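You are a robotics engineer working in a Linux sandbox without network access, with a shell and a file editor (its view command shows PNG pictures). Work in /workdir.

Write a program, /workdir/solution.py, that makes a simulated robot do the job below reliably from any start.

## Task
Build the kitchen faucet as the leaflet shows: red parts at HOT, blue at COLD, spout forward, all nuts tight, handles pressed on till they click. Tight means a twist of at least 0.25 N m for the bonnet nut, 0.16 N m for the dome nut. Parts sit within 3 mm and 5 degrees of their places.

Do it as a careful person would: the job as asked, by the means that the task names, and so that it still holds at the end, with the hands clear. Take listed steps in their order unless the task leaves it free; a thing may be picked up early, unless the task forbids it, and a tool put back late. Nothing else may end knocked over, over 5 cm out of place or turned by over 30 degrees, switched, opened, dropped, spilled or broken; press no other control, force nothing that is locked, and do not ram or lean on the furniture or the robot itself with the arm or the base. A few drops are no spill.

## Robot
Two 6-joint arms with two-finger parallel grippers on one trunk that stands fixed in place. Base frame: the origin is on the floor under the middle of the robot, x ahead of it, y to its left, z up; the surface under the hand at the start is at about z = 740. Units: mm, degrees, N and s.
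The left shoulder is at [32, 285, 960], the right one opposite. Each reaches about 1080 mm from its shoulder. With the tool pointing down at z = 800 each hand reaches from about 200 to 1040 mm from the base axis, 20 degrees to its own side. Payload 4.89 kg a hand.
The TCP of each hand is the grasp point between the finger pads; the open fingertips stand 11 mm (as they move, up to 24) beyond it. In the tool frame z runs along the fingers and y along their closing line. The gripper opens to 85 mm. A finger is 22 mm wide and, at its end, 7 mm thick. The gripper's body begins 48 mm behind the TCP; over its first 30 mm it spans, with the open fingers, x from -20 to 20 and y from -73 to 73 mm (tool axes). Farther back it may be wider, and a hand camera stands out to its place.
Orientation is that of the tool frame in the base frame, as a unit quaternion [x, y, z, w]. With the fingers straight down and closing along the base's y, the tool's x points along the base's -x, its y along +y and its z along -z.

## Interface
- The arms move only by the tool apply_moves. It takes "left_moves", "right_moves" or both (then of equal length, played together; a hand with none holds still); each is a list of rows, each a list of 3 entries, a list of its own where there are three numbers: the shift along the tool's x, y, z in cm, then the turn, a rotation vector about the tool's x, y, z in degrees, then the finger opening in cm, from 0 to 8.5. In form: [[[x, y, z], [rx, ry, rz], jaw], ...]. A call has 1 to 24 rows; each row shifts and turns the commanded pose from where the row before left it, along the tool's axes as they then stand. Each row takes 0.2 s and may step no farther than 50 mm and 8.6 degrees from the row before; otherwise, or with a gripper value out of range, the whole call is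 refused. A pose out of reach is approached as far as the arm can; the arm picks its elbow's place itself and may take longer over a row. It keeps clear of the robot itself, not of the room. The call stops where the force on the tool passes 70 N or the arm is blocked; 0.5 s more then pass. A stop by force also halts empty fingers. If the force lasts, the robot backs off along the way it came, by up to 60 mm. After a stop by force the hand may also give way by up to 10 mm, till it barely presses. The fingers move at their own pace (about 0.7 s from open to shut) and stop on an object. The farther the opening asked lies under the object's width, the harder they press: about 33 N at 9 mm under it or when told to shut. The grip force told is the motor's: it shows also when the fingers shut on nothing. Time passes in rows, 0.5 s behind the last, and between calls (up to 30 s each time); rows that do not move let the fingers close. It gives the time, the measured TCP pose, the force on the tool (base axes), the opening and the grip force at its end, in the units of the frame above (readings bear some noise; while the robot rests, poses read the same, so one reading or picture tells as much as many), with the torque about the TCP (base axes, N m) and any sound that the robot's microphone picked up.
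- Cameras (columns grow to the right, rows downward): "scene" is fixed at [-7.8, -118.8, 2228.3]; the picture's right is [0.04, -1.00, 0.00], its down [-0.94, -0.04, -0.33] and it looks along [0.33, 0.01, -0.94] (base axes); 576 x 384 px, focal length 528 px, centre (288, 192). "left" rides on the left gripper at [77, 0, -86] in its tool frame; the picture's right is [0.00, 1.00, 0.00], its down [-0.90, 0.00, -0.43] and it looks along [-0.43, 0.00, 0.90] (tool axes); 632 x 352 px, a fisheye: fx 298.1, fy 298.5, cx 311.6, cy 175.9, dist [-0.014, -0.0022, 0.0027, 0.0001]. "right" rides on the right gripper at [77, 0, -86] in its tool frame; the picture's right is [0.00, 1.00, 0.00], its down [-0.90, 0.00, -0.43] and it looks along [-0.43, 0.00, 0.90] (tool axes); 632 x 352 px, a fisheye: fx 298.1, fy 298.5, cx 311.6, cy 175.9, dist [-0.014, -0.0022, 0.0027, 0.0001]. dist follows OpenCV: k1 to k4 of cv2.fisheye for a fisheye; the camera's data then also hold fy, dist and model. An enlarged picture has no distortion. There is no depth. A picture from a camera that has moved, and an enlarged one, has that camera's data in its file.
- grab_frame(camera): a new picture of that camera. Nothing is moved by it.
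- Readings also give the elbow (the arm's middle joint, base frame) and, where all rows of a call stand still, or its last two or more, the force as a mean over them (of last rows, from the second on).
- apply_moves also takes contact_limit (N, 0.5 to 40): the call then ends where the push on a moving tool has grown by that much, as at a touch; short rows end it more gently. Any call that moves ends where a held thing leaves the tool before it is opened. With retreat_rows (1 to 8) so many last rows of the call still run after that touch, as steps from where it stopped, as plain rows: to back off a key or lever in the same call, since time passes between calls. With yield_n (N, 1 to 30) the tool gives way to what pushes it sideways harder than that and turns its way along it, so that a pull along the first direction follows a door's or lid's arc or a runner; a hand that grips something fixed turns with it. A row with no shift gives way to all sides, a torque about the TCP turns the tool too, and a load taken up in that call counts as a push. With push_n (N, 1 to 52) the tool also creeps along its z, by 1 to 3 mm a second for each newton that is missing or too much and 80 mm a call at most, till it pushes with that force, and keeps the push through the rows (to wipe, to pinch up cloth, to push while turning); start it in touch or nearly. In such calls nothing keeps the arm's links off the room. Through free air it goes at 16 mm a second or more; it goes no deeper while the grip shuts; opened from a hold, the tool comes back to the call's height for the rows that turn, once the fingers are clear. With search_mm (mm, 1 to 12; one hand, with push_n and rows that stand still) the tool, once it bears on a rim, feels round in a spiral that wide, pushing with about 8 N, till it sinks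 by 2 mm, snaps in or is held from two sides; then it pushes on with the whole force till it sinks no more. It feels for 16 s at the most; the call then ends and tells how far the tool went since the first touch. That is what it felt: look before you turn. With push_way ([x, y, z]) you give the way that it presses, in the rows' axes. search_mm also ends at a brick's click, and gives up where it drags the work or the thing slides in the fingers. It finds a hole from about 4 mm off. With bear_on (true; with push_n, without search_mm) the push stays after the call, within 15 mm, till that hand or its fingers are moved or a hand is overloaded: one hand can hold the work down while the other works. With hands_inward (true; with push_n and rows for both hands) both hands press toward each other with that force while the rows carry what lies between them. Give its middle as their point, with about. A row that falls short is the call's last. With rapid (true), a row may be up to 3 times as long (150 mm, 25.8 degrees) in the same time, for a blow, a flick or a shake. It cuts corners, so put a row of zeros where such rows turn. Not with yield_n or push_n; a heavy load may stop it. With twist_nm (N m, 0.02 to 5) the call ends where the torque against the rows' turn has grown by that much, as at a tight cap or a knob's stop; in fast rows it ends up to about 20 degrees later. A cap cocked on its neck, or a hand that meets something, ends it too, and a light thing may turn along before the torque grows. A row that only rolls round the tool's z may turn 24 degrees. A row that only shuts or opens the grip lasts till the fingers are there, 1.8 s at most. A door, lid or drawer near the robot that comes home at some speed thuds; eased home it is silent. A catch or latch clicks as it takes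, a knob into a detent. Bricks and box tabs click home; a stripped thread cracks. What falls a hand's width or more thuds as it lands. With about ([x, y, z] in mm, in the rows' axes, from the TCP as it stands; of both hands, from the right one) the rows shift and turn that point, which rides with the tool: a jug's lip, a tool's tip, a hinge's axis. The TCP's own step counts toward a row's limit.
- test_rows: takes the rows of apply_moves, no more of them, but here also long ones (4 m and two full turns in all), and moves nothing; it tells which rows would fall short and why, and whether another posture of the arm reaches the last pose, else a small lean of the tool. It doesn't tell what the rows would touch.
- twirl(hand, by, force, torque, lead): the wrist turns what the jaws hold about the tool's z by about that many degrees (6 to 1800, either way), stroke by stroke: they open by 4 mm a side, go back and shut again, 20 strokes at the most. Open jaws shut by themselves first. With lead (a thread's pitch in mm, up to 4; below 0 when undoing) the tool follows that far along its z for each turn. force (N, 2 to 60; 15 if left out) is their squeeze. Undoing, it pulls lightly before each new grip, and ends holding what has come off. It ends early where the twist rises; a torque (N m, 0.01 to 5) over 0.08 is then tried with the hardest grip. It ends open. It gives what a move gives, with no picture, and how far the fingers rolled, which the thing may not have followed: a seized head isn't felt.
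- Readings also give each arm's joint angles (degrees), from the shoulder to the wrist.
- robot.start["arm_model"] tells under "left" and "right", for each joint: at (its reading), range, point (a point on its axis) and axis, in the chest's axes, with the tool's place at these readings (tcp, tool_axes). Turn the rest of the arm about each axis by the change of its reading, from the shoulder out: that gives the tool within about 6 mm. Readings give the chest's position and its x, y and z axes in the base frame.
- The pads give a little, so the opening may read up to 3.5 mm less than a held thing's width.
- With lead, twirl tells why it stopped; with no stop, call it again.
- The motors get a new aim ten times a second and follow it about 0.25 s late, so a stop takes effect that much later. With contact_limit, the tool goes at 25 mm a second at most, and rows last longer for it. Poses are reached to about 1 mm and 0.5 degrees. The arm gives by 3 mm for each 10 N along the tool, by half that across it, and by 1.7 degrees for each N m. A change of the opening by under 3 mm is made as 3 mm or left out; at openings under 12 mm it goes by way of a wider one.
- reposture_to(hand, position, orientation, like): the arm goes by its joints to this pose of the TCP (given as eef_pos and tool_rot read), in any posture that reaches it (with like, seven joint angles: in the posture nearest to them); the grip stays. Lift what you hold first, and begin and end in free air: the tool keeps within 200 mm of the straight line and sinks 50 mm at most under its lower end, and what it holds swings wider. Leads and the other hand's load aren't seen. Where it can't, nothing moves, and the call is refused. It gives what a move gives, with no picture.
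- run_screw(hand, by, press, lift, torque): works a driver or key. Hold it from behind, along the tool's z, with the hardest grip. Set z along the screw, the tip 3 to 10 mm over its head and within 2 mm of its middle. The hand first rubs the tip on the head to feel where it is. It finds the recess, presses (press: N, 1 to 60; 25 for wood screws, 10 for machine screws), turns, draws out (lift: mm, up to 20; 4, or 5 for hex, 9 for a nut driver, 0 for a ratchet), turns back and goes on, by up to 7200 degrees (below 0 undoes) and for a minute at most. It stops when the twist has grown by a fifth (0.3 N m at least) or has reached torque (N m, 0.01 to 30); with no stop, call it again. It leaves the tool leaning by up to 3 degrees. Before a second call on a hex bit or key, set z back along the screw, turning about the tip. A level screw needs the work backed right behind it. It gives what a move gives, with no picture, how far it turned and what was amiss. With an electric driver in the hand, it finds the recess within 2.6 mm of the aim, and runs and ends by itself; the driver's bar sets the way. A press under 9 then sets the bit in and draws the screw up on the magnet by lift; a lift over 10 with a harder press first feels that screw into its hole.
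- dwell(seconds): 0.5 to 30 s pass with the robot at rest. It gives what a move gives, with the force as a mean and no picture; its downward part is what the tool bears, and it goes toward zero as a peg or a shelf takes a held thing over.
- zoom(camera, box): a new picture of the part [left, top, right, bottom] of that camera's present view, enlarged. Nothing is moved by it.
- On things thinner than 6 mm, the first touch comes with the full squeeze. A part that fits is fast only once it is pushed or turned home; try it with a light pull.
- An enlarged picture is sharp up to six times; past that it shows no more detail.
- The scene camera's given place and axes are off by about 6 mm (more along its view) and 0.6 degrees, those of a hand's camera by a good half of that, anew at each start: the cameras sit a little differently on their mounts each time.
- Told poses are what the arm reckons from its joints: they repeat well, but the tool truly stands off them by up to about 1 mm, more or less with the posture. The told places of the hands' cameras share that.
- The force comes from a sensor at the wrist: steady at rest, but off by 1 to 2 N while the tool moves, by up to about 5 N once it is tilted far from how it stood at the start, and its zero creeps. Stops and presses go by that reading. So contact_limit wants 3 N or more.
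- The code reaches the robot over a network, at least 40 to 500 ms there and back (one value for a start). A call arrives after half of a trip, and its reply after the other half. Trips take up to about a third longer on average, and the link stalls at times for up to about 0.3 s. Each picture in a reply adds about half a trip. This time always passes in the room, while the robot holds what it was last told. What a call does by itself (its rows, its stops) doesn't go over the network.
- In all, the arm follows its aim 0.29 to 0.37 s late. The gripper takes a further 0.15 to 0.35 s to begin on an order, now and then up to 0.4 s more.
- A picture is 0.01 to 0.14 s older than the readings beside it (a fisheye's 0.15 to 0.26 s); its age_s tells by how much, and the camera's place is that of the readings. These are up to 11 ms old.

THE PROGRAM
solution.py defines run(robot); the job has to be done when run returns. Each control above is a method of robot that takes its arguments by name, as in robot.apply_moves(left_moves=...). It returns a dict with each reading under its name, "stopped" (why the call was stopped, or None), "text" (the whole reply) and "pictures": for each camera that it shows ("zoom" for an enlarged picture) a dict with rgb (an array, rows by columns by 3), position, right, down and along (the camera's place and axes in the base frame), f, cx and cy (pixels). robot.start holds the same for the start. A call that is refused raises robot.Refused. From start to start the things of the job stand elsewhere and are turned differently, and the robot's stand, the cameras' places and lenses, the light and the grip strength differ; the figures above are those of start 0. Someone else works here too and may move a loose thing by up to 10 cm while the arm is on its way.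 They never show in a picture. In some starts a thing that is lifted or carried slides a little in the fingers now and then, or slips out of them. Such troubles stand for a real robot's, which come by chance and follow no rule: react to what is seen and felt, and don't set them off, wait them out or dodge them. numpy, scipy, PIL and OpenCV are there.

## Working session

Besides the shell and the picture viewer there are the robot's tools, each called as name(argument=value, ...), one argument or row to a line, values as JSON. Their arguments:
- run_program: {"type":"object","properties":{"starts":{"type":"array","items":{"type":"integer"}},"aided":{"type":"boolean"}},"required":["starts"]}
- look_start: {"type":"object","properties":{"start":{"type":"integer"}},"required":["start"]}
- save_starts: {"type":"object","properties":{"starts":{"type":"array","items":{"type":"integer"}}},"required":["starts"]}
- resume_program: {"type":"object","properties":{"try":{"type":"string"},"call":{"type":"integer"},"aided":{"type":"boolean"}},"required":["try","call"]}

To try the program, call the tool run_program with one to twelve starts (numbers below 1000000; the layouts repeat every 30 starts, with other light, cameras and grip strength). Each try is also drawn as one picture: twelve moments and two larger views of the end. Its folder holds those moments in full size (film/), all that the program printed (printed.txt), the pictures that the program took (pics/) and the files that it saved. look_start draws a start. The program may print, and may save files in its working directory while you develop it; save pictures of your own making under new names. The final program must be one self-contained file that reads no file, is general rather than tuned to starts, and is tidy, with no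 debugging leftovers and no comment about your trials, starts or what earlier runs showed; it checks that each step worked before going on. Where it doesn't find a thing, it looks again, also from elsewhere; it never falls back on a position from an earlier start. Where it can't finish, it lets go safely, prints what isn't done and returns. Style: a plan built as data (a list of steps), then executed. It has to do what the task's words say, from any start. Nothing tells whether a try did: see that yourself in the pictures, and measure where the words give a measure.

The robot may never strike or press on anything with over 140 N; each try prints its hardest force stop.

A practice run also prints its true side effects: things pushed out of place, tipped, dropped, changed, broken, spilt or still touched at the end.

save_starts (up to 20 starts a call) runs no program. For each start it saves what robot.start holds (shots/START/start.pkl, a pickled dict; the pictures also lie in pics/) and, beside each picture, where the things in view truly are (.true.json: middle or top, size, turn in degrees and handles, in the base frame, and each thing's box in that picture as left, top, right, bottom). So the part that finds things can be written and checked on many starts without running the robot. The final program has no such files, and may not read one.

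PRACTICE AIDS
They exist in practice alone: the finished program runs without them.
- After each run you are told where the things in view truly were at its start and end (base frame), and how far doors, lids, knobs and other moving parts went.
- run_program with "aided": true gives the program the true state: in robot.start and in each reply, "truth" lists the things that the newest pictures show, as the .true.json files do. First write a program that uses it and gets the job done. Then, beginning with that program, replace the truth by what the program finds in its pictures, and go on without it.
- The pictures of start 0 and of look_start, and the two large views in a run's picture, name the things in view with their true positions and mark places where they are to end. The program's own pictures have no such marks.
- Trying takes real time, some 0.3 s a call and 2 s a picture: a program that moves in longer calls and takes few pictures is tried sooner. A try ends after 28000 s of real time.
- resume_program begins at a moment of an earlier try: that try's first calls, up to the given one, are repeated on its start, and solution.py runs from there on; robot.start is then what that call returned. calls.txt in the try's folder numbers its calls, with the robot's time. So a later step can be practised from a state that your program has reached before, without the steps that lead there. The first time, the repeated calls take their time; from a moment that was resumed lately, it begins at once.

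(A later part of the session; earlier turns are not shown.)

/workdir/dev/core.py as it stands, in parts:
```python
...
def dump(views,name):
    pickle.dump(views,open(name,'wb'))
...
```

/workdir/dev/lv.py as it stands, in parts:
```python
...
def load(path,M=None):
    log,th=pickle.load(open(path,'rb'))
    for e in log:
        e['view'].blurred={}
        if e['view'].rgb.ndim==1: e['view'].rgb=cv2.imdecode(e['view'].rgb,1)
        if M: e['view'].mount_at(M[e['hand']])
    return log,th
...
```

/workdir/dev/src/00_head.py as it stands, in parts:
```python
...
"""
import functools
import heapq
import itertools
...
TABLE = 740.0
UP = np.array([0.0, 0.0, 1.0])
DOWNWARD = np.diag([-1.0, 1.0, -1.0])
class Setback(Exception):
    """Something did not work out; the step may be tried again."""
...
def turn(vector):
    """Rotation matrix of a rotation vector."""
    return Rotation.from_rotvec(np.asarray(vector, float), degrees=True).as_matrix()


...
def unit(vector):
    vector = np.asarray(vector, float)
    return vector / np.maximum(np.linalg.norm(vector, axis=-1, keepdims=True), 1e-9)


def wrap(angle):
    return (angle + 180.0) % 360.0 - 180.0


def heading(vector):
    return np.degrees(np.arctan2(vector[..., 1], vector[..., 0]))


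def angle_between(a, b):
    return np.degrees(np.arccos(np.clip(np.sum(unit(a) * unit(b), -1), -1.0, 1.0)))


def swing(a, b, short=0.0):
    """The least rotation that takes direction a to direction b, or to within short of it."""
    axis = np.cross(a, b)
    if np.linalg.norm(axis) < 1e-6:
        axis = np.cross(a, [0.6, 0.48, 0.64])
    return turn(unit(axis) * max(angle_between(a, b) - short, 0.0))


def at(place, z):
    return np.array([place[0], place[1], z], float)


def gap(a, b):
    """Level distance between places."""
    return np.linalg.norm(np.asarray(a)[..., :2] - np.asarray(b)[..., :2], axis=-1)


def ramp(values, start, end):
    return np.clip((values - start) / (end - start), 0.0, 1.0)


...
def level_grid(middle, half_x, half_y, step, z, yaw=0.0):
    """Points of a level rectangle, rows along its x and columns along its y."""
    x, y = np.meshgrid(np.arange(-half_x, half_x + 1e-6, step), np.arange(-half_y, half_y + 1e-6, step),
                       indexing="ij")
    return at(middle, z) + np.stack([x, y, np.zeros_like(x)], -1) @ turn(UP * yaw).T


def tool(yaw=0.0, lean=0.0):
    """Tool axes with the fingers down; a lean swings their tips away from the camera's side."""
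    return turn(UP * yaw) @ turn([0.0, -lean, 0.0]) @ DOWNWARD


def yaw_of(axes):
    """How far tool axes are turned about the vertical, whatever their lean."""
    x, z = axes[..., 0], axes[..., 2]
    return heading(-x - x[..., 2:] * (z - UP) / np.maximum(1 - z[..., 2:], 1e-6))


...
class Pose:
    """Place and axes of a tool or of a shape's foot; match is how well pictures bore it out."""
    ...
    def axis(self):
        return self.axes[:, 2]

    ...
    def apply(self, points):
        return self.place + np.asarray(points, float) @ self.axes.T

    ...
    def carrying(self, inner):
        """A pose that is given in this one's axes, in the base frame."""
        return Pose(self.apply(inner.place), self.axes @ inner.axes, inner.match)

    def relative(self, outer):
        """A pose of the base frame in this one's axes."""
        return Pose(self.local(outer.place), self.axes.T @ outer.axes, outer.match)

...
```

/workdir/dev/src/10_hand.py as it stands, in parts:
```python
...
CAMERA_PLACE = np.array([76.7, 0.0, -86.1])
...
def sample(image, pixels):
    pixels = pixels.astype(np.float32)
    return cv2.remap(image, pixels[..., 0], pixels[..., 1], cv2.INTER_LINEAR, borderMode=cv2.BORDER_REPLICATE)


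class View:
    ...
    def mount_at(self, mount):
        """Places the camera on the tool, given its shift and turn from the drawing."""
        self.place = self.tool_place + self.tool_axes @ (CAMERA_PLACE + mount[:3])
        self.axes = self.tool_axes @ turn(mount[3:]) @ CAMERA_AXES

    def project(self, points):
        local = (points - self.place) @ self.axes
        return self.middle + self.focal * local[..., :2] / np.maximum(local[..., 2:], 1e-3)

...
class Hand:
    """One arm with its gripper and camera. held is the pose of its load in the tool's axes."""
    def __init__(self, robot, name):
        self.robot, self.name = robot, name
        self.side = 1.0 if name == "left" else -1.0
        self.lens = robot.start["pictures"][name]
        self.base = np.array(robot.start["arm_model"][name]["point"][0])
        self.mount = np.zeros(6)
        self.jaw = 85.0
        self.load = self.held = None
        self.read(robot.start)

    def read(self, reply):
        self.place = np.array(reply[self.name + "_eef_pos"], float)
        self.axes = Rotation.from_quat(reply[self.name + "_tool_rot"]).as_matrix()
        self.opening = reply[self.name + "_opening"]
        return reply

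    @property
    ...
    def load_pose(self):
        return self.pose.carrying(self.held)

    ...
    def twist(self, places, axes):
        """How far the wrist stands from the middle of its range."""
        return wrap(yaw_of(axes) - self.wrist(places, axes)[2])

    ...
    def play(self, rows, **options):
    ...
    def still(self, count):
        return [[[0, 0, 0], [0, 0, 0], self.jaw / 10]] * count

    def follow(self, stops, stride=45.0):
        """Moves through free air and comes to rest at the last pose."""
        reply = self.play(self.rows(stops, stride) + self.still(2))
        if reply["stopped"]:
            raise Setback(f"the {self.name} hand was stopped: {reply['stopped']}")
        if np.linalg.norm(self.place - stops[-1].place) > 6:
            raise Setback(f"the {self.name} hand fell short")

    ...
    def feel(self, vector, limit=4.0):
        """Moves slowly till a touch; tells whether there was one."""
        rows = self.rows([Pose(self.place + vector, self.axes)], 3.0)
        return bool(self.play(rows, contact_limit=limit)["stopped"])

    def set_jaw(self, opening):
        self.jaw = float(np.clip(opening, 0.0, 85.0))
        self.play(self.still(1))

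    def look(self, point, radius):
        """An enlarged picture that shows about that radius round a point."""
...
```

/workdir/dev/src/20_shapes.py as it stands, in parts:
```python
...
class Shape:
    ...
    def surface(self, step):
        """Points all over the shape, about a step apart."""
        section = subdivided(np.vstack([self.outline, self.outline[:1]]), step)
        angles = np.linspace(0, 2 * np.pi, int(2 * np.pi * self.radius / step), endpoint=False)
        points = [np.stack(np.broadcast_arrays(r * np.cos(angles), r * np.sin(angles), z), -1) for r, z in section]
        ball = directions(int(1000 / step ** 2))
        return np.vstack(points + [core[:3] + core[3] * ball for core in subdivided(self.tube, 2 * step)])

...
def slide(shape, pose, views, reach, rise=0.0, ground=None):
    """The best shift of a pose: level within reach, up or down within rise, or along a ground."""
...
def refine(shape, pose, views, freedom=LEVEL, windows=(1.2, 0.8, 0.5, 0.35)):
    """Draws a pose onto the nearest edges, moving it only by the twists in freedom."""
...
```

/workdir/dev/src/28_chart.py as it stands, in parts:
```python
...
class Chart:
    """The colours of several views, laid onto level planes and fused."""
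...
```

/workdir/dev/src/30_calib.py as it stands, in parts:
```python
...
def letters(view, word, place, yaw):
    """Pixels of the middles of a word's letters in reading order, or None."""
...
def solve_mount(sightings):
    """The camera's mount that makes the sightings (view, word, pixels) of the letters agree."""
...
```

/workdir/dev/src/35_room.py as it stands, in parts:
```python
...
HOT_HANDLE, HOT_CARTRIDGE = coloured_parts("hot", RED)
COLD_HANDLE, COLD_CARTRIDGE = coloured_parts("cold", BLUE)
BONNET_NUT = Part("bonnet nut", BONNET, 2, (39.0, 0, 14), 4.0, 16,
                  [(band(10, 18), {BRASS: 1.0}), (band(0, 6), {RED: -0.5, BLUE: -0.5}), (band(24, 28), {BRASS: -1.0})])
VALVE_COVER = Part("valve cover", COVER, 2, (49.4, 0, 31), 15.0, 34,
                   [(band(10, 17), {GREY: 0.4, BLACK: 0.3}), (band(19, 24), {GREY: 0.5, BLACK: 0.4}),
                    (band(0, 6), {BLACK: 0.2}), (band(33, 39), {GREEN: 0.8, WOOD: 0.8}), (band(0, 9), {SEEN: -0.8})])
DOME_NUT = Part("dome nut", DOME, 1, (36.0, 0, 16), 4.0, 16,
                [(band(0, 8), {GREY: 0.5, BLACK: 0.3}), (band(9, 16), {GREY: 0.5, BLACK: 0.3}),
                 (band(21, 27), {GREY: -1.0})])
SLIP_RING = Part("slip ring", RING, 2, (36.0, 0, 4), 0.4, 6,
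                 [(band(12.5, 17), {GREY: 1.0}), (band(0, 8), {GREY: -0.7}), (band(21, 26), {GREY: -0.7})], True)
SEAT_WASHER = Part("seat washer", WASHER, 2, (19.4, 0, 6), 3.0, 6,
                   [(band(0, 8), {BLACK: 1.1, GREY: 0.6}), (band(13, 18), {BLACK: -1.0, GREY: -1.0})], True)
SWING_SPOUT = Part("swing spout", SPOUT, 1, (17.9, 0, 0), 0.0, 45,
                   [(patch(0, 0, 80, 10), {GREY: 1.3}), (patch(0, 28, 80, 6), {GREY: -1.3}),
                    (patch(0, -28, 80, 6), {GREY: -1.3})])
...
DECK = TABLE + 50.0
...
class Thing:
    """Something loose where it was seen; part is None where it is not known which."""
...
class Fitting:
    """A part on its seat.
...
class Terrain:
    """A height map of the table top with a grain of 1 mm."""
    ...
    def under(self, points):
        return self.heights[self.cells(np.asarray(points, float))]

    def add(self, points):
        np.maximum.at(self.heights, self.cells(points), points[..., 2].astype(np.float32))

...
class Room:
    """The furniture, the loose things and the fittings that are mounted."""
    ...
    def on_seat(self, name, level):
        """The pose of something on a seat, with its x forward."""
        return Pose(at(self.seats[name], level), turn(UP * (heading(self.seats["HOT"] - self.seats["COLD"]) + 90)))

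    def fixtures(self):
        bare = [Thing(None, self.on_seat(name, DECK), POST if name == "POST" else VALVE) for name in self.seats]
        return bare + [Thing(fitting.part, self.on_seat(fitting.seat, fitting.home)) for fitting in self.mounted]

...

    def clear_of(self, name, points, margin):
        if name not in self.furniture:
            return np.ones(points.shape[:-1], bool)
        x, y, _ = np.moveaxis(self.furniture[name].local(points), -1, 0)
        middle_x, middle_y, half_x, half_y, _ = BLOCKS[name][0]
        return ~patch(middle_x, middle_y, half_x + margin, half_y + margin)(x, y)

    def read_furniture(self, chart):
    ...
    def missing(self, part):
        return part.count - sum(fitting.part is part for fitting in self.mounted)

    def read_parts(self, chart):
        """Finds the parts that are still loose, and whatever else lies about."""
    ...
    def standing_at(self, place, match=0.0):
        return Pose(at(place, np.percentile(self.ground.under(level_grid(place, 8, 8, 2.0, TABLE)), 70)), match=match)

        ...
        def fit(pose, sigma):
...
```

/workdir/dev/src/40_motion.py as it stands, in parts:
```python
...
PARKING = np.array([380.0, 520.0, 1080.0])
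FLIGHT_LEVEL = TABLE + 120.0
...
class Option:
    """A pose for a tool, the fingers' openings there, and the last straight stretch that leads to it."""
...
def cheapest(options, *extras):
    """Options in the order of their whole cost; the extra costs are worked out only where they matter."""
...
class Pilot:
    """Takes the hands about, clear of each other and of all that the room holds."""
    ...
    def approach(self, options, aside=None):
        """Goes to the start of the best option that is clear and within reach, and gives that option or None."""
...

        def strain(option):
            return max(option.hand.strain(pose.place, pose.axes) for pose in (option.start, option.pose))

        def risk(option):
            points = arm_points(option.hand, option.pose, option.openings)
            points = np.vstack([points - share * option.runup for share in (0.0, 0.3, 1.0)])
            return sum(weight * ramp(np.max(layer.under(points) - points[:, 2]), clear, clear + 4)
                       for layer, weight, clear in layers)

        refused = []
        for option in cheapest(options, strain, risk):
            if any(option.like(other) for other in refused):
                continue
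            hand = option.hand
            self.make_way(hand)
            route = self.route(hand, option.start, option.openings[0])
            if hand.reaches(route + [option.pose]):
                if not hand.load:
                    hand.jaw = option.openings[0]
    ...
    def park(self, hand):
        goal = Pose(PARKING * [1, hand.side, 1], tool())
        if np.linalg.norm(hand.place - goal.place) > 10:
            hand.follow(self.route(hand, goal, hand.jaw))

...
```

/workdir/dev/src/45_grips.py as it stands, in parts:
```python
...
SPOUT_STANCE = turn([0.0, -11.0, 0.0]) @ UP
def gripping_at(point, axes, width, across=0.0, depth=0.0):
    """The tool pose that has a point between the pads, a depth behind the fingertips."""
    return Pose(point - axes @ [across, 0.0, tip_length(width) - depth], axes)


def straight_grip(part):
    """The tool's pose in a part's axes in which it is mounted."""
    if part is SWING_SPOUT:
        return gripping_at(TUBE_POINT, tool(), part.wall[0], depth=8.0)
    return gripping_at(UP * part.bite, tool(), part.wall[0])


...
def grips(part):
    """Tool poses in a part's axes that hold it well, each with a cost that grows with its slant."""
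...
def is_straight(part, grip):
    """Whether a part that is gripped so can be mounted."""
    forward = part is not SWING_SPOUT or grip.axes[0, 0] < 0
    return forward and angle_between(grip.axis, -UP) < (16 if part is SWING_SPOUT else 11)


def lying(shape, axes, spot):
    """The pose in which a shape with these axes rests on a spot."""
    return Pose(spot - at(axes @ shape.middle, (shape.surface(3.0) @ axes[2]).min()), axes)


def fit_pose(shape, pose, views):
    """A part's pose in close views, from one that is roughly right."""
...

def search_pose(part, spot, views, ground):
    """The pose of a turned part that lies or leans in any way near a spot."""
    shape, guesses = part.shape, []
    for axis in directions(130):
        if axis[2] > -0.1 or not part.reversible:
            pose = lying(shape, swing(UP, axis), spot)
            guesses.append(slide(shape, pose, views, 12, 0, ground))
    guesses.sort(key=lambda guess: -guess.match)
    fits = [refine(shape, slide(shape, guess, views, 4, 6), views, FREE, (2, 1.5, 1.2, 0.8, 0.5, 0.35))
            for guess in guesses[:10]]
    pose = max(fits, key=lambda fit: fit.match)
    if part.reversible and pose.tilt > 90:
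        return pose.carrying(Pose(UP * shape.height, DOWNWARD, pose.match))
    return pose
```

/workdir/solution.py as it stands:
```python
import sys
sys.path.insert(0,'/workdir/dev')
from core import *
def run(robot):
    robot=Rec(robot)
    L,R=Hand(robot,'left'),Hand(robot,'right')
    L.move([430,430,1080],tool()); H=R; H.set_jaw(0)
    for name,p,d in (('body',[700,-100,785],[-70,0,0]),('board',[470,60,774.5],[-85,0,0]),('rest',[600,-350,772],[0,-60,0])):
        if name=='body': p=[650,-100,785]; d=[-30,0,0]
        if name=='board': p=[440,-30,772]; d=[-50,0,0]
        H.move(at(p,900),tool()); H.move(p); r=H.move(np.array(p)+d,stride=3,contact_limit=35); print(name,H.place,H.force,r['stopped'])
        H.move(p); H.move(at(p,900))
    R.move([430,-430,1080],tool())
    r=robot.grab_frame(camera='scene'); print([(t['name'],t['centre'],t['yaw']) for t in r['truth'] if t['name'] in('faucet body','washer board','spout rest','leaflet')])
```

```bash
cd /workdir; python3 - <<'E'
p='dev/src/00_head.py'; s=open(p).read()
s=s.replace('import functools\n','import contextlib\nimport functools\n')
open(p,'w').write(s)
p='dev/src/10_hand.py'; s=open(p).read()
s=s.replace('''        self.load = self.held = None
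''','''        self.load = self.held = None
        self.clicks = 0
''')
s=s.replace('''        self.opening = reply[self.name + "_opening"]
''','''        self.opening = reply[self.name + "_opening"]
        self.clicks += "snap" in reply["text"]
''')
open(p,'w').write(s)
p='dev/src/40_motion.py'; s=open(p).read()
s=s.replace('''        def strain(option):
            return max(option.hand.strain(pose.place, pose.axes) for pose in (option.start, option.pose))
''','''        def effort(option):
            hand, goal = option.hand, option.pose
            spin = abs(hand.twist(goal.place, goal.axes) - hand.twist(hand.place, hand.axes))
            return (max(hand.strain(pose.place, pose.axes) for pose in (option.start, goal)) + spin / 150
                    + gap(goal.place, hand.place) / 500 + gap(goal.place, hand.base) / 500)
''')
s=s.replace('cheapest(options, strain, risk)','cheapest(options, effort, risk)')
open(p,'w').write(s)
p='dev/src/45_grips.py'; s=open(p).read()
s=s.replace('''def search_pose(''','''def fit_swing(pose, views):
    """The pose of the spout on its post, however it is swung."""
    guesses = [slide(SPOUT, Pose(pose.place, turn(UP * yaw) @ pose.axes), views, 1.6) for yaw in np.arange(-45, 46, 0.75)]
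    return refine(SPOUT, max(guesses, key=lambda guess: guess.match), views, FREE, (2, 1.2, 0.8, 0.5))


def is_sure(part, pose):
    return pose.match > (0.25 if part is SWING_SPOUT else 0.55)


def holds_washer(valve, views):
    """Whether a valve's bore is dark, and its rim bright all round."""
    angles = np.radians(np.arange(0, 360, 15))
    circles = valve.apply([[[r * np.cos(a), r * np.sin(a), VALVE.height] for a in angles] for r in (4, 6, 8, 12.6)])
    reds = [sample(view.rgb, view.project(circles))[..., 0] for view in views]
    return all(np.median(red[:3]) < 0.35 * np.percentile(red[3], 15) for red in reds)


def search_pose(''')
open(p,'w').write(s)
E
cat > dev/src/50_job.py <<'E'


# ---------------------------------------------------------------- the job

STATIONS = np.array([(380, 430), (580, 430), (780, 430), (780, 140), (580, 140), (380, 140)], float)
NUDGES = 0.7 * np.array([(0, 0, 0), (0, 0, 0), (1, 0, 0), (-1, 0, 0), (0, 1, 0), (0, -1, 0),
                         (1.4, 1.4, 0), (-1.4, -1.4, 0), (1.4, -1.4, 0), (-1.4, 1.4, 0)])


class Job:
    """The actions that the plan's steps name; each raises Setback unless it has seen that it worked."""

    def __init__(self, robot):
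        self.robot = robot
        self.hands = [Hand(robot, "left"), Hand(robot, "right")]
        self.room = Room()
        self.pilot = Pilot(self.room, self.hands)
        self.surveys, self.overview, self.hints = 0, [], []
        self.able, self.barred = self.hands, set()
        self.retrying = False

    # ---- looking

    def survey(self):
        """Looks over the whole table from above, each time from somewhat elsewhere."""
        shift = 35.0 * np.sin(self.surveys * np.array([2.4, 4.0]))
        self.surveys += 1
        self.overview = []
        for hand in self.hands:
            for station in (STATIONS + shift) * [1, hand.side]:
                if self.pilot.approach([Option(0, hand, Pose(at(station, PARKING[2]), tool()), (85.0,))]):
                    self.overview.append((hand, hand.look(at(station - [20, 0], TABLE), 330)))
        self.read_overview()

    def read_overview(self):
        for hand, view in self.overview:
            view.mount_at(hand.mount)
        chart = Chart([view for _, view in self.overview])
        self.room.read_furniture(chart)
        self.room.read_parts(chart)

    def calibrate(self, index):
        """Finds how a hand's camera sits on its mount, from the letters on the body seen from many sides."""
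        hand, body = self.hands[index], self.room.furniture["body"]
        places = {"HOT": body.apply([-51, 99, 0]), "COLD": body.apply([-51, -99, 0])}
        near, far = ("HOT", "COLD") if hand.side > 0 else ("COLD", "HOT")
        middle, aside = (places[near] + places[far]) / 2, [0, 45 * hand.side, 0]
        sightings = []
        for place, z, yaw, words in ((middle + aside, 1000, -90, places), (middle - aside, 1000, 90, places),
                                     (places[far], 870, 90, [far]), (places[far], 850, 0, [far]),
                                     (places[near], 880, -90, [near]), (places[near], 850, 0, [near]),
                                     (places[near], 880, 90, [near])):
            inward = unit(at(hand.base - place, 0))
            if self.pilot.approach([Option(shift / 10, hand, Pose(at(place + shift * inward, z), tool(yaw * hand.side)),
                                           (85.0,)) for shift in (0, 25, 50)]):
                for word in words:
                    view = hand.look(places[word], 48)
                    pixels = letters(view, word, places[word], heading(body.axes[:, 0]))
                    if pixels is not None:
                        sightings.append((view, word, pixels))
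        hand.mount = solve_mount(sightings)

    def close_views(self, point, radius):
        """Two pictures that show a radius round a point, taken well apart."""
        height = max(165.0, 2.6 * radius, FLIGHT_LEVEL - CAMERA_PLACE[2] - point[2])
        views = []
        while len(views) < 2:
            options = []
            for hand, spin, way, lift in itertools.product(self.hands, range(-180, 180, 30), (1, -1), (0, 40, 90)):
                axes = tool(yaw_of(hand.axes) + spin)
                eye = point + axes @ np.array([0.25, 0.25 * way, -1.0]) * (height + lift)
                if all(gap(eye, view.place) > 0.4 * height for view in views):
                    options.append(Option(lift / 30, hand, Pose(eye - axes @ CAMERA_PLACE, axes), (85.0,)))
            views.append(self.reach(options, "a place to look from").hand.look(point, radius))
        return views

    def inspect(self, part, guess):
        """A part's pose near a guess, and the pictures that show it."""
        views = self.close_views(guess.apply(part.shape.middle), part.shape.size + 20)
        pose = fit_pose(part.shape, guess, views)
        if pose.match < 0.75 and part is not SWING_SPOUT:
            pose = max(pose, search_pose(part, guess.place, views, self.room.ground), key=lambda fit: fit.match)
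        return pose, views

    def locate(self, part, near):
        """A loose part of a kind, seen closely; where none is, the table is looked over again."""
        for count in range(3):
            things = [thing for thing in self.room.loose + self.hints if thing.part in (part, None)
                      or count == 2 and thing.shape is not part.shape]
            things.sort(key=lambda thing: (thing.part is not part, thing in self.hints, gap(thing.middle, near)))
            for thing in things if count else things[:1]:
                pose, views = self.inspect(part, thing.pose)
                if is_sure(part, pose):
                    return self.note(Thing(part, pose), thing), views
            if count < 2:
                self.survey()
        raise Setback(f"no {part.name} is found")

    def note(self, thing, instead=None):
        """Enters a thing that was seen closely, in the place of what was thought to be there."""
        def stays(other):
            same = 12 if other.part not in (None, thing.part) else thing.shape.radius + 6
            return other is not instead and gap(other.middle, thing.pose.apply(thing.shape.skeleton)).min() > same

        self.hints = [hint for hint in self.hints if stays(hint)]
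        self.room.loose = [other for other in self.room.loose if stays(other)] + [thing]
        return thing

    def sits(self, fitting, level):
        """Whether a part sits on its seat at a level; one that is seen higher or askew is noted as loose."""
        part, goal = fitting.part, self.room.on_seat(fitting.seat, level)
        views = self.close_views(goal.apply(part.shape.middle), part.shape.size + 20)
        if part is SEAT_WASHER and holds_washer(self.room.on_seat(fitting.seat, DECK), views):
            return True
        pose = fit_swing(goal, views) if part is SWING_SPOUT else fit_pose(part.shape, goal, views)
        if is_sure(part, pose) and np.all(np.abs(pose.place - goal.place) < [3, 3, 1.8]) and pose.tilt < 4:
            return part is not SEAT_WASHER
        if part is not SWING_SPOUT:
            pose = max(pose, search_pose(part, goal.place, views, None), key=lambda fit: fit.match)
        if is_sure(part, pose) and pose.apply(part.shape.middle)[2] > goal.apply(part.shape.middle)[2]:
            self.note(Thing(part, pose))
        return False

    def watch(self, hand):
        """Looks at how the load sits in the fingers, and gives its pose."""
        part, shape = hand.load, hand.load.shape
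        view = hand.look(hand.load_pose.apply(shape.skeleton[0]), shape.radius + 20)
        pose = refine(shape, hand.load_pose, [view])
        if part is SWING_SPOUT or pose.match < 0.6 or gap(pose.place, hand.load_pose.place) > 0.8:
            slid = slide(shape, hand.load_pose, [view], 6, 0 if part is SEAT_WASHER else 6)
            fits = [refine(shape, guess, [view], LEVEL if part is SEAT_WASHER else FREE, (2, 1.2, 0.8, 0.5, 0.35))
                    for guess in (pose, slid)]
            pose = max(fits, key=lambda fit: fit.match)
        if pose.match < 0.45:
            raise Setback(f"the {part.name} has slid in the fingers")
        hand.held = hand.pose.relative(pose)
        return pose

    # ---- handling

    def reach(self, options, what, aside=None):
        option = self.pilot.approach(options, aside)
        if not option:
            raise Setback(f"no hand gets to {what}")
        return option

    def straddle(self, thing, views, options):
        """Brings a hand's fingers down on a thing after a last look; gives the hand."""
        part, shape = thing.part, thing.shape
        option = self.reach(options, f"the {part.name}", thing)
        hand, grip = option.hand, thing.pose.relative(option.pose)
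        view = hand.look(thing.middle if part is not SWING_SPOUT else thing.pose.apply([35, 0, 20]),
                         min(shape.size + 15, 75))
        last = refine(shape, slide(shape, thing.pose, [view], 3), [view])
        if last.match < 0.7 * min(thing.pose.match, 0.6) or gap(last.place, thing.pose.place) > 2.5:
            raise Setback(f"the {part.name} is no longer where it was seen")
        thing.pose = refine(shape, thing.pose, views + [view], SHIFT if thing.pose.tilt < 1 else FREE)
        goal = thing.pose.carrying(grip).place
        for _ in range(2):
            if not hand.feel(goal - hand.place, 6.0) or np.linalg.norm(goal - hand.place) < 2:
                return hand
        raise Setback(f"the fingers are stopped short of the {part.name}")

    def grasp(self, part, seat, near):
        """Takes up a loose part, if it can be done in the grip and by a hand that suit its seat."""
        thing, views = self.locate(part, near)
        self.able = [hand for hand in self.hands if (hand, part, seat) not in self.barred and any(
            hand.strain(option.pose.place, option.pose.axes) < 20
            for option in self.seatings(hand, part, straight_grip(part), self.room.on_seat(seat, DECK + 20)))]
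        self.able = self.able or self.hands
        width, options = part.wall[0], []
        for cost, grip in grips(part):
            if thing.pose.axes[2] @ grip.axis < -0.63:
                pose, straight = thing.pose.carrying(grip), is_straight(part, grip)
                options += [Option(cost + (14 - spare) / 4 + (0 if straight and hand in self.able else 8), hand, pose,
                                   (width + spare, width), 40 * pose.axis) for hand in self.hands for spare in (14, 7)]
        hand = self.straddle(thing, views, options)
        hand.set_jaw(0.0 if part is SWING_SPOUT else width - (4.0 if part is SEAT_WASHER else 5.5))
        if not (hand.gripping and -3.5 < hand.opening - width < 2):
            hand.set_jaw(width + 7)
            raise Setback(f"the fingers do not hold the {part.name}")
        self.room.loose.remove(thing)
        view = hand.look(thing.pose.apply(part.shape.skeleton[0]), part.shape.radius + 20)
        pose = refine(part.shape, slide(part.shape, thing.pose, [view], 2.5), [view])
        hand.load, hand.held = part, hand.pose.relative(pose)
        return hand

    @staticmethod
    def seatings(hand, part, grip, goal, rise=0.0):
        """The options for a hand to bring a part that it holds in a grip to a goal on a seat."""
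        spins = range(-24, 25, 6) if part is SWING_SPOUT else range(0, 360, 15)
        return [Option(abs(spin) / 4 if part is SWING_SPOUT else 0, hand,
                       Pose(goal.place, turn(UP * spin) @ goal.axes).carrying(grip), (part.wall[0] + 9,), -UP * rise)
                for spin in spins]

    def let_go(self, hand):
        width, hand.load = hand.load.wall[0], None
        hand.set_jaw(width + 9)
        hand.shift(-45 * hand.pose.axis)

    def set_down(self, hand):
        """Stands the load on a free spot, as upright as the grip allows, for a hand that can mount it."""
        part, shape, grip = hand.load, hand.load.shape, hand.held.inverse
        spots, clearance = self.room.free_spots(hand.place)
        stance = DOWNWARD @ hand.held.axes @ (SPOUT_STANCE if part is SWING_SPOUT else UP)
        stance *= -1 if part.reversible and stance[2] < 0 else 1
        options = []
        for (short, penalty), yaw in itertools.product(((0, 0), (10, 2), (20, 4), (30, 7), (90, 15)), range(0, 360, 20)):
            axes = turn(UP * yaw) @ swing(stance, UP, short) @ DOWNWARD
            if angle_between(axes[:, 2], -UP) < 51:
                resting = lying(shape, axes @ hand.held.axes, np.zeros(3))
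                room = clearance.under(spots[:, None] + resting.apply(shape.skeleton)).min(1) - shape.radius
                again = resting.carrying(straight_grip(part)) if part is SWING_SPOUT else Pose(30 * UP, DOWNWARD)
                costs = (penalty + 6 * ramp(room, 70, 30) + 99 * (room < 25) + gap(spots, hand.place) / 300
                         + np.min([other.strain(spots + again.place, again.axes) for other in self.able], 0))
                whole = costs + hand.strain(spots + resting.apply(grip.place), axes)
                options += [Option(costs[k], hand, Pose(spots[k] + resting.apply(grip.place), axes),
                                   (part.wall[0] + 9,), -25 * UP) for k in np.argsort(whole)[:20] if costs[k] < 60]
        option = self.reach(options, f"a free spot for the {part.name}")
        hand.feel(option.pose.place - UP - hand.place)
        pose = hand.load_pose
        if angle_between(pose.axis, UP) < 40 and part is not SWING_SPOUT:
            pose = Pose(at(pose.apply(shape.middle), TABLE))
        self.note(Thing(part, pose))
        self.let_go(hand)

    def bring(self, fitting, entry):
        """Gives a hand that holds a part upright over its seat; it is set down and gripped anew if need be."""
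        part, goal = fitting.part, self.room.on_seat(fitting.seat, fitting.release)
        for _ in range(4):
            hand = self.grasp(part, fitting.seat, goal.apply([120, 0, 0]))
            if hand in self.able and is_straight(part, hand.held.inverse):
                if self.pilot.approach(self.seatings(hand, part, hand.held.inverse, goal, entry + 25 - fitting.release)):
                    return hand
                self.barred.add((hand, part, fitting.seat))
            self.set_down(hand)
        raise Setback(f"the {part.name} is not gripped straight")

    def sight_seat(self, hand, fitting):
        """Looks past the load at its seat, and notes just where that is."""
        shape, guide = fitting.guide[0], self.room.on_seat(fitting.seat, fitting.guide[1])
        shifts = [[0, 48, 0], [0, -48, 0]] + [[-37, 0, 0]] * (fitting.part is not SWING_SPOUT)
        self.reach([Option(abs(shift[1]) / 10, hand, Pose(hand.pose.apply(shift), hand.axes), (fitting.part.wall[0],))
                    for shift in shifts], "a view of the seat")
        view = hand.look(guide.apply(UP * (shape.height - 8)), 34)
        pose = refine(shape, slide(shape, guide, [view], 7), [view])
        if pose.match < 0.5:
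            raise Setback(f"the {fitting.seat} seat is not seen where it was")
        self.room.seats[fitting.seat] = pose.place

    def align(self, hand, place):
        """Holds the load upright with its foot at a place."""
        pose = hand.load_pose
        for _ in range(4):
            goal = Pose(place, swing(pose.axis, UP) @ pose.axes).carrying(hand.held.inverse)
            hand.follow([Pose(at(goal.place, max(goal.place[2] + 3, hand.place[2] - 12)), goal.axes), goal], 12.0)
            pose = self.watch(hand)
            if gap(pose.place, place) < 0.4 and pose.tilt < 2:
                return

    @staticmethod
    def lower(hand, level):
        """Lets the load down till its foot is at a level or is stuck; tells whether it got there."""
        while True:
            before = hand.load_pose.place[2]
            hand.feel(UP * (level - before))
            now = hand.load_pose.place[2]
            if now < level + 1.8 or now > before - 1.5:
                return now < level + 1.8

    # ---- the steps

    def mount(self, fitting):
        """Puts a part onto its seat."""
        part = fitting.part
        level = fitting.home if part in (SEAT_WASHER, SLIP_RING) else fitting.release
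        if not (self.retrying and self.sits(fitting, level)):
            entry = self.room.top_of(fitting.seat)
            hand = self.bring(fitting, entry)
            self.sight_seat(hand, fitting)
            for nudge in NUDGES:
                self.align(hand, at(self.room.seats[fitting.seat], entry + 3) + nudge)
                if self.lower(hand, fitting.release):
                    break
                entry = min(entry, hand.load_pose.place[2])
                hand.shift(3 * UP)
            else:
                raise Setback(f"the {part.name} does not go onto its seat")
            self.let_go(hand)
            self.room.mounted.append(fitting)
            sits = self.sits(fitting, level)
            self.room.mounted.pop()
            if not sits:
                raise Setback(f"the {part.name} does not sit right")
        self.room.mounted.append(fitting)
        self.room.loose = [thing for thing in self.room.loose if thing.part is not part or self.room.missing(part)]

    def work_on(self, fitting, grip, opening):
        """Brings a hand into a grip on a mounted part, turned in any way about its axis."""
        part = fitting.part
        guess = self.room.on_seat(fitting.seat, (fitting.release + fitting.home) / 2)
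        views = self.close_views(guess.apply(part.shape.middle), part.shape.size + 20)
        thing = Thing(part, fit_pose(part.shape, guess, views))
        if not is_sure(part, thing.pose):
            raise Setback(f"the {part.name} is not seen on its seat")
        thing.pose = Pose(thing.pose.place, match=thing.pose.match)
        return self.straddle(thing, views, [
            Option(0, hand, Pose(thing.pose.place, turn(UP * spin)).carrying(grip), (opening,), -30 * UP)
            for hand in self.hands for spin in range(0, 360, 15)])

    def tighten(self, fitting, torque):
        """Runs a nut down till the twist has risen to a torque."""
        part = fitting.part
        hand = self.work_on(fitting, straight_grip(part), part.wall[0] + 12)
        for _ in range(3):
            reply = hand.read(self.robot.twirl(hand=hand.name, by=1800, force=20, torque=torque, lead=1.5))
            if tight := "torque asked" in (reply["stopped"] or ""):
                break
        hand.jaw = hand.opening
        hand.shift(45 * UP)
        if not (tight and self.sits(fitting, fitting.home)):
            raise Setback(f"the {part.name} is not tight")

    def press(self, fitting):
        """Presses a handle down with shut fingers till it clicks."""
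        clicks = sum(hand.clicks for hand in self.hands)
        hand = self.work_on(fitting, gripping_at(UP * (HANDLE.height + 1), tool(), 0.0), 0.0)
        hand.feel(-6 * UP)
        for force in (22, 32, 42, 52):
            hand.play(hand.still(6), push_n=force)
            if clicked := sum(each.clicks for each in self.hands) > clicks:
                break
        hand.shift(30 * UP)
        if not ((clicked or self.retrying) and self.sits(fitting, fitting.home)):
            raise Setback(f"the {fitting.part.name} has not clicked")

    def clear_way(self, spout):
        """Moves the parts aside that the spout would cover."""
        for _ in range(4):
            line = self.room.on_seat(spout.seat, spout.home).apply(SPOUT.skeleton)
            covered = [thing for thing in self.room.loose
                       if thing.part in (SLIP_RING, DOME_NUT) and gap(thing.middle, line).min() < 60]
            if not covered:
                return
            self.set_down(self.grasp(covered[0].part, spout.seat, covered[0].middle))

    def aim(self, spout, nut, torque):
        """Swings the spout forward by closing the fingers on it, and tries its nut afterwards."""
        for _ in range(5):
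            goal = self.room.on_seat(spout.seat, spout.home)
            pose = fit_swing(goal, self.close_views(goal.apply(SPOUT.middle), SPOUT.size + 20))
            if not is_sure(SWING_SPOUT, pose):
                raise Setback("the spout is not seen on its post")
            error = wrap(heading(pose.axes[:, 0]) - heading(goal.axes[:, 0]))
            if abs(error) < 1.5:
                return
            step = np.clip(error, -12, 12)
            goal = Pose(at(pose.place, spout.home), turn(UP * (error - step)) @ goal.axes)
            opening = float(round(32 + 4 * abs(step)))
            options = [Option(0, hand, goal.carrying(gripping_at(np.array([100, 0, 43.7]), tool(spin), 17.0, depth=16.0)),
                              (opening,), -50 * UP) for hand in self.hands for spin in (0, 180)]
            option = self.reach(options, "the spout")
            if option.hand.feel(option.runup, 6.0):
                raise Setback("the fingers are stopped short of the spout")
            option.hand.set_jaw(16.0)
            option.hand.set_jaw(30.0)
            option.hand.shift(55 * UP)
            self.tighten(nut, torque)
        raise Setback("the spout does not stay forward")

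    def free_hands(self):
        """Puts down what the hands hold, or notes where they lost it, and parks them."""
        for hand in self.hands:
            for _ in range(2):
                with contextlib.suppress(Setback):
                    hand.set_jaw(hand.jaw)
                    if hand.load:
                        self.set_down(hand)
            if hand.load:
                self.hints.append(Thing(hand.load, self.room.standing_at(hand.load_pose.place)))
                if hand.gripping:
                    hand.feel(UP * (TABLE - hand.load_pose.place[2]))
                self.let_go(hand)
            elif hand.place[2] < FLIGHT_LEVEL:
                hand.shift(-45 * hand.pose.axis)
        for hand in sorted(self.hands, key=lambda hand: hand.place[2]):
            self.pilot.park(hand)
E
cat > dev/src/60_plan.py <<'E'


# ---------------------------------------------------------------- the plan

BONNET_TORQUE, DOME_TORQUE = 0.38, 0.26
ATTEMPTS = 6

VALVES = ("HOT", "COLD")
WASHERS = [Fitting(SEAT_WASHER, seat, (VALVE, DECK), 811.3, 794.0) for seat in VALVES]
CARTRIDGES = [Fitting(part, seat, (VALVE, DECK), 800.0, 800.0)
              for part, seat in zip((HOT_CARTRIDGE, COLD_CARTRIDGE), VALVES)]
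BONNETS = [Fitting(BONNET_NUT, seat, (CARTRIDGE, 800.0), 810.0, 804.7) for seat in VALVES]
COVERS = [Fitting(VALVE_COVER, seat, (BONNET, 804.7), 790.0, 790.0) for seat in VALVES]
HANDLES = [Fitting(part, seat, (STEM, 800.0), 833.4, 832.0) for part, seat in zip((HOT_HANDLE, COLD_HANDLE), VALVES)]
LOWER_RING = Fitting(SLIP_RING, "POST", (POST, DECK), 791.0, 790.0)
SPOUT_ON_POST = Fitting(SWING_SPOUT, "POST", (POST, DECK), 794.0, 794.0)
UPPER_RING = Fitting(SLIP_RING, "POST", (POST, DECK), 825.0, 824.0)
DOME_ON_POST = Fitting(DOME_NUT, "POST", (POST, DECK), 833.3, 828.5)


def named(fitting):
    return f"the {fitting.part.name} at {fitting.seat}"


def mounting(fitting):
    return f"mount {named(fitting)}", Job.mount, fitting


PLAN = [
    ("look over the table", Job.survey),
    ("calibrate the left camera", Job.calibrate, 0),
    ("calibrate the right camera", Job.calibrate, 1),
    ("chart the table", Job.read_overview),
    *map(mounting, WASHERS + CARTRIDGES),
    *[step for nut in BONNETS for step in (mounting(nut), (f"tighten {named(nut)}", Job.tighten, nut, BONNET_TORQUE))],
    *map(mounting, COVERS),
    *[step for handle in HANDLES for step in (mounting(handle), (f"press {named(handle)}", Job.press, handle))],
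    mounting(LOWER_RING),
    ("clear the way for the spout", Job.clear_way, SPOUT_ON_POST),
    *map(mounting, (SPOUT_ON_POST, UPPER_RING, DOME_ON_POST)),
    (f"tighten {named(DOME_ON_POST)}", Job.tighten, DOME_ON_POST, DOME_TORQUE),
    ("aim the spout forward", Job.aim, SPOUT_ON_POST, DOME_ON_POST, DOME_TORQUE),
]


def carry_out(job, title, action, *arguments):
    """Tries a step; after a setback it frees the hands, looks over the table and tries again."""
    for count in range(ATTEMPTS):
        job.retrying = count > 0
        try:
            if job.retrying:
                job.free_hands()
                job.survey()
            action(job, *arguments)
            return True
        except (Setback, job.robot.Refused) as setback:
            print(f"{title}: {setback}")
    return False


def run(robot):
    job = Job(robot)
    left_over = list(itertools.dropwhile(lambda step: carry_out(job, *step), PLAN))
    with contextlib.suppress(Setback, robot.Refused):
        job.free_hands()
    print("Not done: " + "; ".join(step[0] for step in left_over) if left_over else "The faucet is built.")
E
python3 - <<'E'
p='/workdir/dev/src/35_room.py'; s=open(p).read()
s=s.replace('''    def clear_of(''','''    def top_of(self, seat):
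        return max(thing.pose.place[2] + thing.shape.height for thing in self.fixtures()
                   if gap(thing.pose.place, self.seats[seat]) < 1)

    def free_spots(self, near):
        """Bare places on the table, and a map of the distance from all that stands on it or is to."""
        terrain = self.terrain()
        terrain.add(self.on_seat("POST", DECK).apply(SPOUT.surface(3.0)))
        bare = (terrain.heights < TABLE + 1) & (self.inset.heights > 0)
        clearance = Terrain(cv2.distanceTransform(bare.astype(np.uint8), cv2.DIST_L2, 5))
        spots = level_grid(near, 600, 700, 20.0, TABLE).reshape(-1, 3)
        return spots[clearance.under(spots) > 35], clearance

    def clear_of(''',1)
open(p,'w').write(s)
E
cat > dev/trace.py <<'E'


# ---------------------------------------------------------------- development trace
import os, pickle, time, traceback
np.set_printoptions(precision=1, suppress=True, linewidth=250)
NOW = {"t": 0.0, "calls": 0, "truth": {}, "pics": 0}
SHOTS = []


def say(*words):
    print(f"[{NOW['t']:.0f}s c{NOW['calls']}]", *words, flush=True)


def show(p):
    return f"{p.place} tilt {p.tilt:.1f} m {p.match:.2f}"


def true_near(name, place):
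    ts = NOW["truth"].get(name, [])
    if not ts:
        return ""
    t = min(ts, key=lambda t: gap(t["centre"], place))
    return f"true {t['centre']} tilt {t['tilt']}"


class Traced:
    def __init__(self, robot):
        self.robot, self.start, self.Refused = robot, robot.start, robot.Refused

    def __getattr__(self, name):
        def call(**kw):
            NOW["calls"] += 1
            try:
                r = getattr(self.robot, name)(**kw)
            except self.robot.Refused as e:
                say("REFUSED", name, str(e)[:200]); raise
            NOW["t"] = r.get("time_s", NOW["t"]) or NOW["t"]
            if r.get("truth"):
                seen = {}
                for t in r["truth"]:
                    seen.setdefault(t["name"], []).append(t)
                NOW["truth"].update(seen)
            if name == "test_rows" and "fall short" in r["text"]:
                say("   test:", r["text"][:170])
            elif r.get("stopped") and "force on the tool changed" not in r["stopped"]:
                say("   stop:", name, r["stopped"][:170], *[l for l in r["text"].split("\n") if l.startswith(("fingers rolled", "strokes"))])
            for line in r["text"].split("\n"):
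                if line.startswith("heard"):
                    say("   ", line)
            return r
        return call


def trace(owner, name, report):
    get = owner.get if isinstance(owner, dict) else lambda k: owner.__dict__[k]
    inner = get(name)
    static = isinstance(inner, staticmethod)
    f = inner.__func__ if static else inner

    def outer(*a, **k):
        t = time.process_time()
        r = f(*a, **k)
        text = report(r, *a, **k)
        if text:
            say(text, f"(cpu {time.process_time() - t:.0f})" if time.process_time() - t > 8 else "")
        return r
    if isinstance(owner, dict):
        owner[name] = outer
    else:
        setattr(owner, name, staticmethod(outer) if static else outer)


def shot(view, hand, point, radius):
    view.tag = len(SHOTS)
    SHOTS.append(dict(call=NOW["calls"], hand=hand.name, mount=hand.mount, opening=view.opening, point=point,
                      held=hand.load and (hand.load.name, hand.held.place, hand.held.axes)))


def tags(views):
    return "v" + ",".join(str(v.tag) for v in views)


G = globals()
trace(Hand, "look", shot)
trace(G, "solve_mount", lambda r, s: f"  mount {np.round(r * 100)} from {len(s)}")
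trace(Room, "read_parts", lambda r, room, c: "  chart " + " ".join(f"{k}{p.place[:2]}{p.match:.2f}" for k, p in room.furniture.items()) + " | " + " ".join(
    f"{t.part.name.replace(' ', '_') if t.part else 'STRAY'}{t.pose.place[:2].round()}{t.pose.match:.2f}" for t in room.loose))
trace(Job, "inspect", lambda r, j, part, g: f"  inspect {part.name} {show(r[0])} {tags(r[1])} {true_near(part.name, r[0].place)}")
trace(Job, "straddle", lambda r, j, th, v, o: f"  straddle {r.name} {show(th.pose)} tool {r.place} yaw {yaw_of(r.axes):.0f} tilt {angle_between(r.pose.axis, -UP):.0f} jaw {r.jaw:.0f} v{len(SHOTS) - 1}")
trace(Job, "grasp", lambda r, j, *a: f"  grasp open {r.opening} held {r.held.place} m {r.held.match:.2f} slant {angle_between(r.held.axis, -UP):.0f} able {[h.name for h in j.able]}")
trace(Job, "set_down", lambda r, j, h: f"  set down {show(j.room.loose[-1].pose)} tool tilt {angle_between(h.pose.axis, -UP):.0f} yaw {yaw_of(h.axes):.0f}")
trace(Job, "sight_seat", lambda r, j, h, f: f"  seat {j.room.seats[f.seat]} yaw {yaw_of(h.axes):.0f} v{len(SHOTS) - 1}")
trace(Job, "watch", lambda r, j, h: f"   watch {show(r)} held {h.held.place} v{len(SHOTS) - 1}")
trace(Job, "lower", lambda r, h, level: f"  lower {'ok' if r else 'STUCK'} {h.load_pose.place}")
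trace(Job, "sits", lambda r, j, f, level: f"  sits {r} {true_near(f.part.name, j.room.seats[f.seat])}")
trace(G, "fit_pose", lambda r, s, p, v: f"   fit {show(r)} {tags(v)}")
trace(G, "fit_swing", lambda r, p, v: f"   swing {show(r)} off {wrap(heading(r.axes[:, 0]) - heading(p.axes[:, 0])):.1f} {tags(v)}")
trace(G, "search_pose", lambda r, part, spot, v, g: f"   search {show(r)}")
trace(Pilot, "approach", lambda r, p, o, *a: None if r else f"  NO OPTION of {len(o)}")
_carry_out, _run = carry_out, run


def carry_out(job, title, *rest):
    say("==", title)
    NOW["job"] = job
    with open("states.pkl", "ab") as f:
        room = job.room
        pickle.dump(dict(title=title, call=NOW["calls"], mounts=[h.mount for h in job.hands], jaws=[h.jaw for h in job.hands],
                         furniture={k: (p.place, p.axes) for k, p in room.furniture.items()}, seats=dict(room.seats),
                         loose=[(t.part and t.part.name, t.pose.place, t.pose.axes) for t in room.loose]), f)
    return _carry_out(job, title, *rest)


def run(robot):
    began = time.time()
    try:
        _run(Traced(robot))
    except Exception:
        print(traceback.format_exc()[-1500:])
    pickle.dump(SHOTS, open("shots.pkl", "wb"))
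    say(f"end; real {time.time() - began:.0f} cpu {time.process_time():.0f} pictures {len(SHOTS)}")
E
cat > dev/build.py <<'E'
import glob, sys
text = "".join(open(f).read() for f in sorted(glob.glob("/workdir/dev/src/*.py")))
for extra in sys.argv[1:]:
    text += open(f"/workdir/dev/{extra}.py").read()
compile(text, "solution.py", "exec")
open("/workdir/solution.py", "w").write(text)
print(len(text.splitlines()), "lines")
E
python3 dev/build.py trace; python3 -c "import solution"; python3 -m pyflakes solution.py 2>&1 | head; ls runs/012_start0/pics | head -5; head -5 runs/012_start0/calls.txt | cut -c1-200
```

```text
1770 lines
python3.13: No module named pyflakes
280_zoom.json
280_zoom.png
284_zoom.json
284_zoom.png
287_zoom.json
1 1.3 s apply_moves
2 3.8 s apply_moves
3 5.3 s apply_moves
4 7.5 s apply_moves
5 7.8 s grab_frame
```

run_program(
  starts=[0],
  aided=true,
)

```text
start 0: the program ran to its end; ended at 1258 s after 723 calls; force stops 0; side effects: none; picture: runs/017_start0/film.png
truly, at the start (base frame, mm): faucet body middle [550.0, -6.0, 789.0], turned -92.0 degrees; seat washer middle [649.0, 276.0, 743.0], turned 86.0 degrees; hot cartridge middle [448.0, -299.0, 763.0], turned 35.0 degrees; valve cover middle [539.0, 249.0, 758.0], turned -104.0 degrees; seat washer middle [422.0, -232.0, 743.0], turned -57.0 degrees; cold cartridge middle [433.0, 389.0, 763.0], turned -40.0 degrees; valve cover middle [737.0, -255.0, 758.0], turned 166.0 degrees; slip ring middle [386.0, 95.0, 757.0], turned -90.0 degrees; swing spout middle [669.0, -508.0, 775.0], turned 0.0 degrees; slip ring middle [386.0, 25.0, 757.0], turned -90.0 degrees; bonnet nut middle [386.0, 233.0, 747.0], turned -74.0 degrees; hot handle middle [368.0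, -357.0, 753.0], turned -131.0 degrees; bonnet nut middle [356.0, -142.0, 747.0], turned -54.0 degrees; cold handle middle [444.0, 307.0, 753.0], turned -100.0 degrees; dome nut middle [675.0, 349.0, 751.0], turned -85.0 degrees; spout rest middle [620.0, -428.0, 763.0], turned -105.0 degrees
truly, at the end (base frame, mm): faucet body middle [550.0, -6.0, 789.0], turned -92.0 degrees; seat washer middle [553.0, 94.0, 797.0], turned 65.0 degrees; hot cartridge middle [553.0, 94.0, 823.0], turned 78.0 degrees; valve cover middle [554.0, 94.0, 808.0], turned -121.0 degrees; seat washer middle [547.0, -106.0, 797.0], turned -41.0 degrees; cold cartridge middle [547.0, -107.0, 823.0], turned -86.0 degrees; valve cover middle [547.0, -106.0, 808.0], turned 179.0 degrees; slip ring middle [386.0, 95.0, 757.0], turned -90.0 degrees; swing spout middle [669.0, -508.0, 775.0], turned 0.0 degrees; slip ring middle [386.0, 25.0, 757.0], turned -90.0 degrees; bonnet nut middle [553.0, 94.0, 812.0], turned -104.0 degrees; hot handle middle [553.0, 94.0, 845.0], turned -87.0 degrees; bonnet nut middle [547.0, -106.0, 812.0], turned -70.0 degrees; cold handle middle [444.0, 307.0, 753.0], turned -100.0 degrees; dome nut middle [675.0, 349.0, 751.0], turned -85.0 degrees; spout rest middle [620.0, -428.0, 763.0], turned -105.0 degrees
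50.]0.99 
[881s c471]    fit [554.1  94.1 832.1] tilt 0.0 m 0.73 v138,139 
[887s c475]   straddle right [554.1  94.2 832.1] tilt 0.0 m 0.75 tool [554.8  94.4 884.5] yaw 0 tilt 0 jaw 0 v140 
press the hot handle at HOT: the right hand fell short
[955s c524]   chart body[552.  -6.]1.12 board[388.  60.]0.79 rest[ 622. -430.]0.80 leaflet[688.  28.]1.09 | swing_spout[ 675. -426.]0.73 cold_handle[446. 306.]1.08 slip_ring[386.  96.]0.99 slip_ring[388.  26.]0.91 dome_nut[676. 350.]0.99 
[968s c530]    fit [554.2  94.1 832. ] tilt 0.0 m 0.73 v153,154 
[974s c534]   straddle right [554.2  94.1 831.9] tilt 0.0 m 0.75 tool [555.   94.2 883.8] yaw -0 tilt 0 jaw 0 v155 
press the hot handle at HOT: the right hand fell short
[1043s c583]   chart body[552.  -6.]1.12 board[388.  60.]0.82 rest[ 622. -428.]0.80 leaflet[686.  28.]1.03 | swing_spout[ 669. -427.]0.70 cold_handle[446. 308.]1.13 slip_ring[386.  96.]1.00 slip_ring[388.  26.]0.99 dome_nut[676. 352.]0.99 
[1056s c589]    fit [554.3  94.4 831.8] tilt 0.0 m 0.74 v168,169 
[1062s c593]   straddle right [554.2  94.3 831.8] tilt 0.0 m 0.77 tool [554.1  94.7 884.1] yaw -0 tilt 0 jaw 0 v170 
press the hot handle at HOT: the right hand fell short
[1130s c642]   chart body[552.  -6.]1.12 board[388.  60.]0.82 rest[ 622. -428.]0.80 leaflet[688.  26.]1.05 | swing_spout[ 669. -429.]0.69 cold_handle[446. 308.]1.13 slip_ring[386.  96.]0.99 slip_ring[388.  26.]0.94 dome_nut[676. 350.]0.99 
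[1143s c648]    fit [554.3  94.1 831.7] tilt 0.0 m 0.69 v183,184 
[1149s c652]   straddle right [554.2  94.2 831.7] tilt 0.0 m 0.77 tool [555.   93.5 883.5] yaw 0 tilt 0 jaw 0 v185 
press the hot handle at HOT: the right hand fell short
[1217s c701]   chart body[552.  -6.]1.12 board[386.  60.]0.79 rest[ 622. -430.]0.80 leaflet[688.  28.]1.09 | swing_spout[ 674. -426.]0.75 cold_handle[446. 306.]1.07 slip_ring[386.  96.]0.99 slip_ring[388.  26.]0.91 dome_nut[676. 350.]0.99 
[1230s c707]    fit [554.3  94.3 831.8] tilt 0.0 m 0.72 v198,199 
[1236s c711]   straddle right [554.3  94.3 831.8] tilt 0.0 m 0.76 tool [554.5  93.7 882.8] yaw -0 tilt 0 jaw 0 v200 
press the hot handle at HOT: the right hand fell short
Not done: press the hot handle at HOT; mount the cold handle at COLD; press the cold handle at COLD; mount the slip ring at POST; clear the way for the spout; mount the swing spout at POST; mount the slip ring at POST; mount the dome nut at POST; tighten the dome nut at POST; aim the spout forward
[1258s c723] end; real 1365 cpu 90 pictures 201
```

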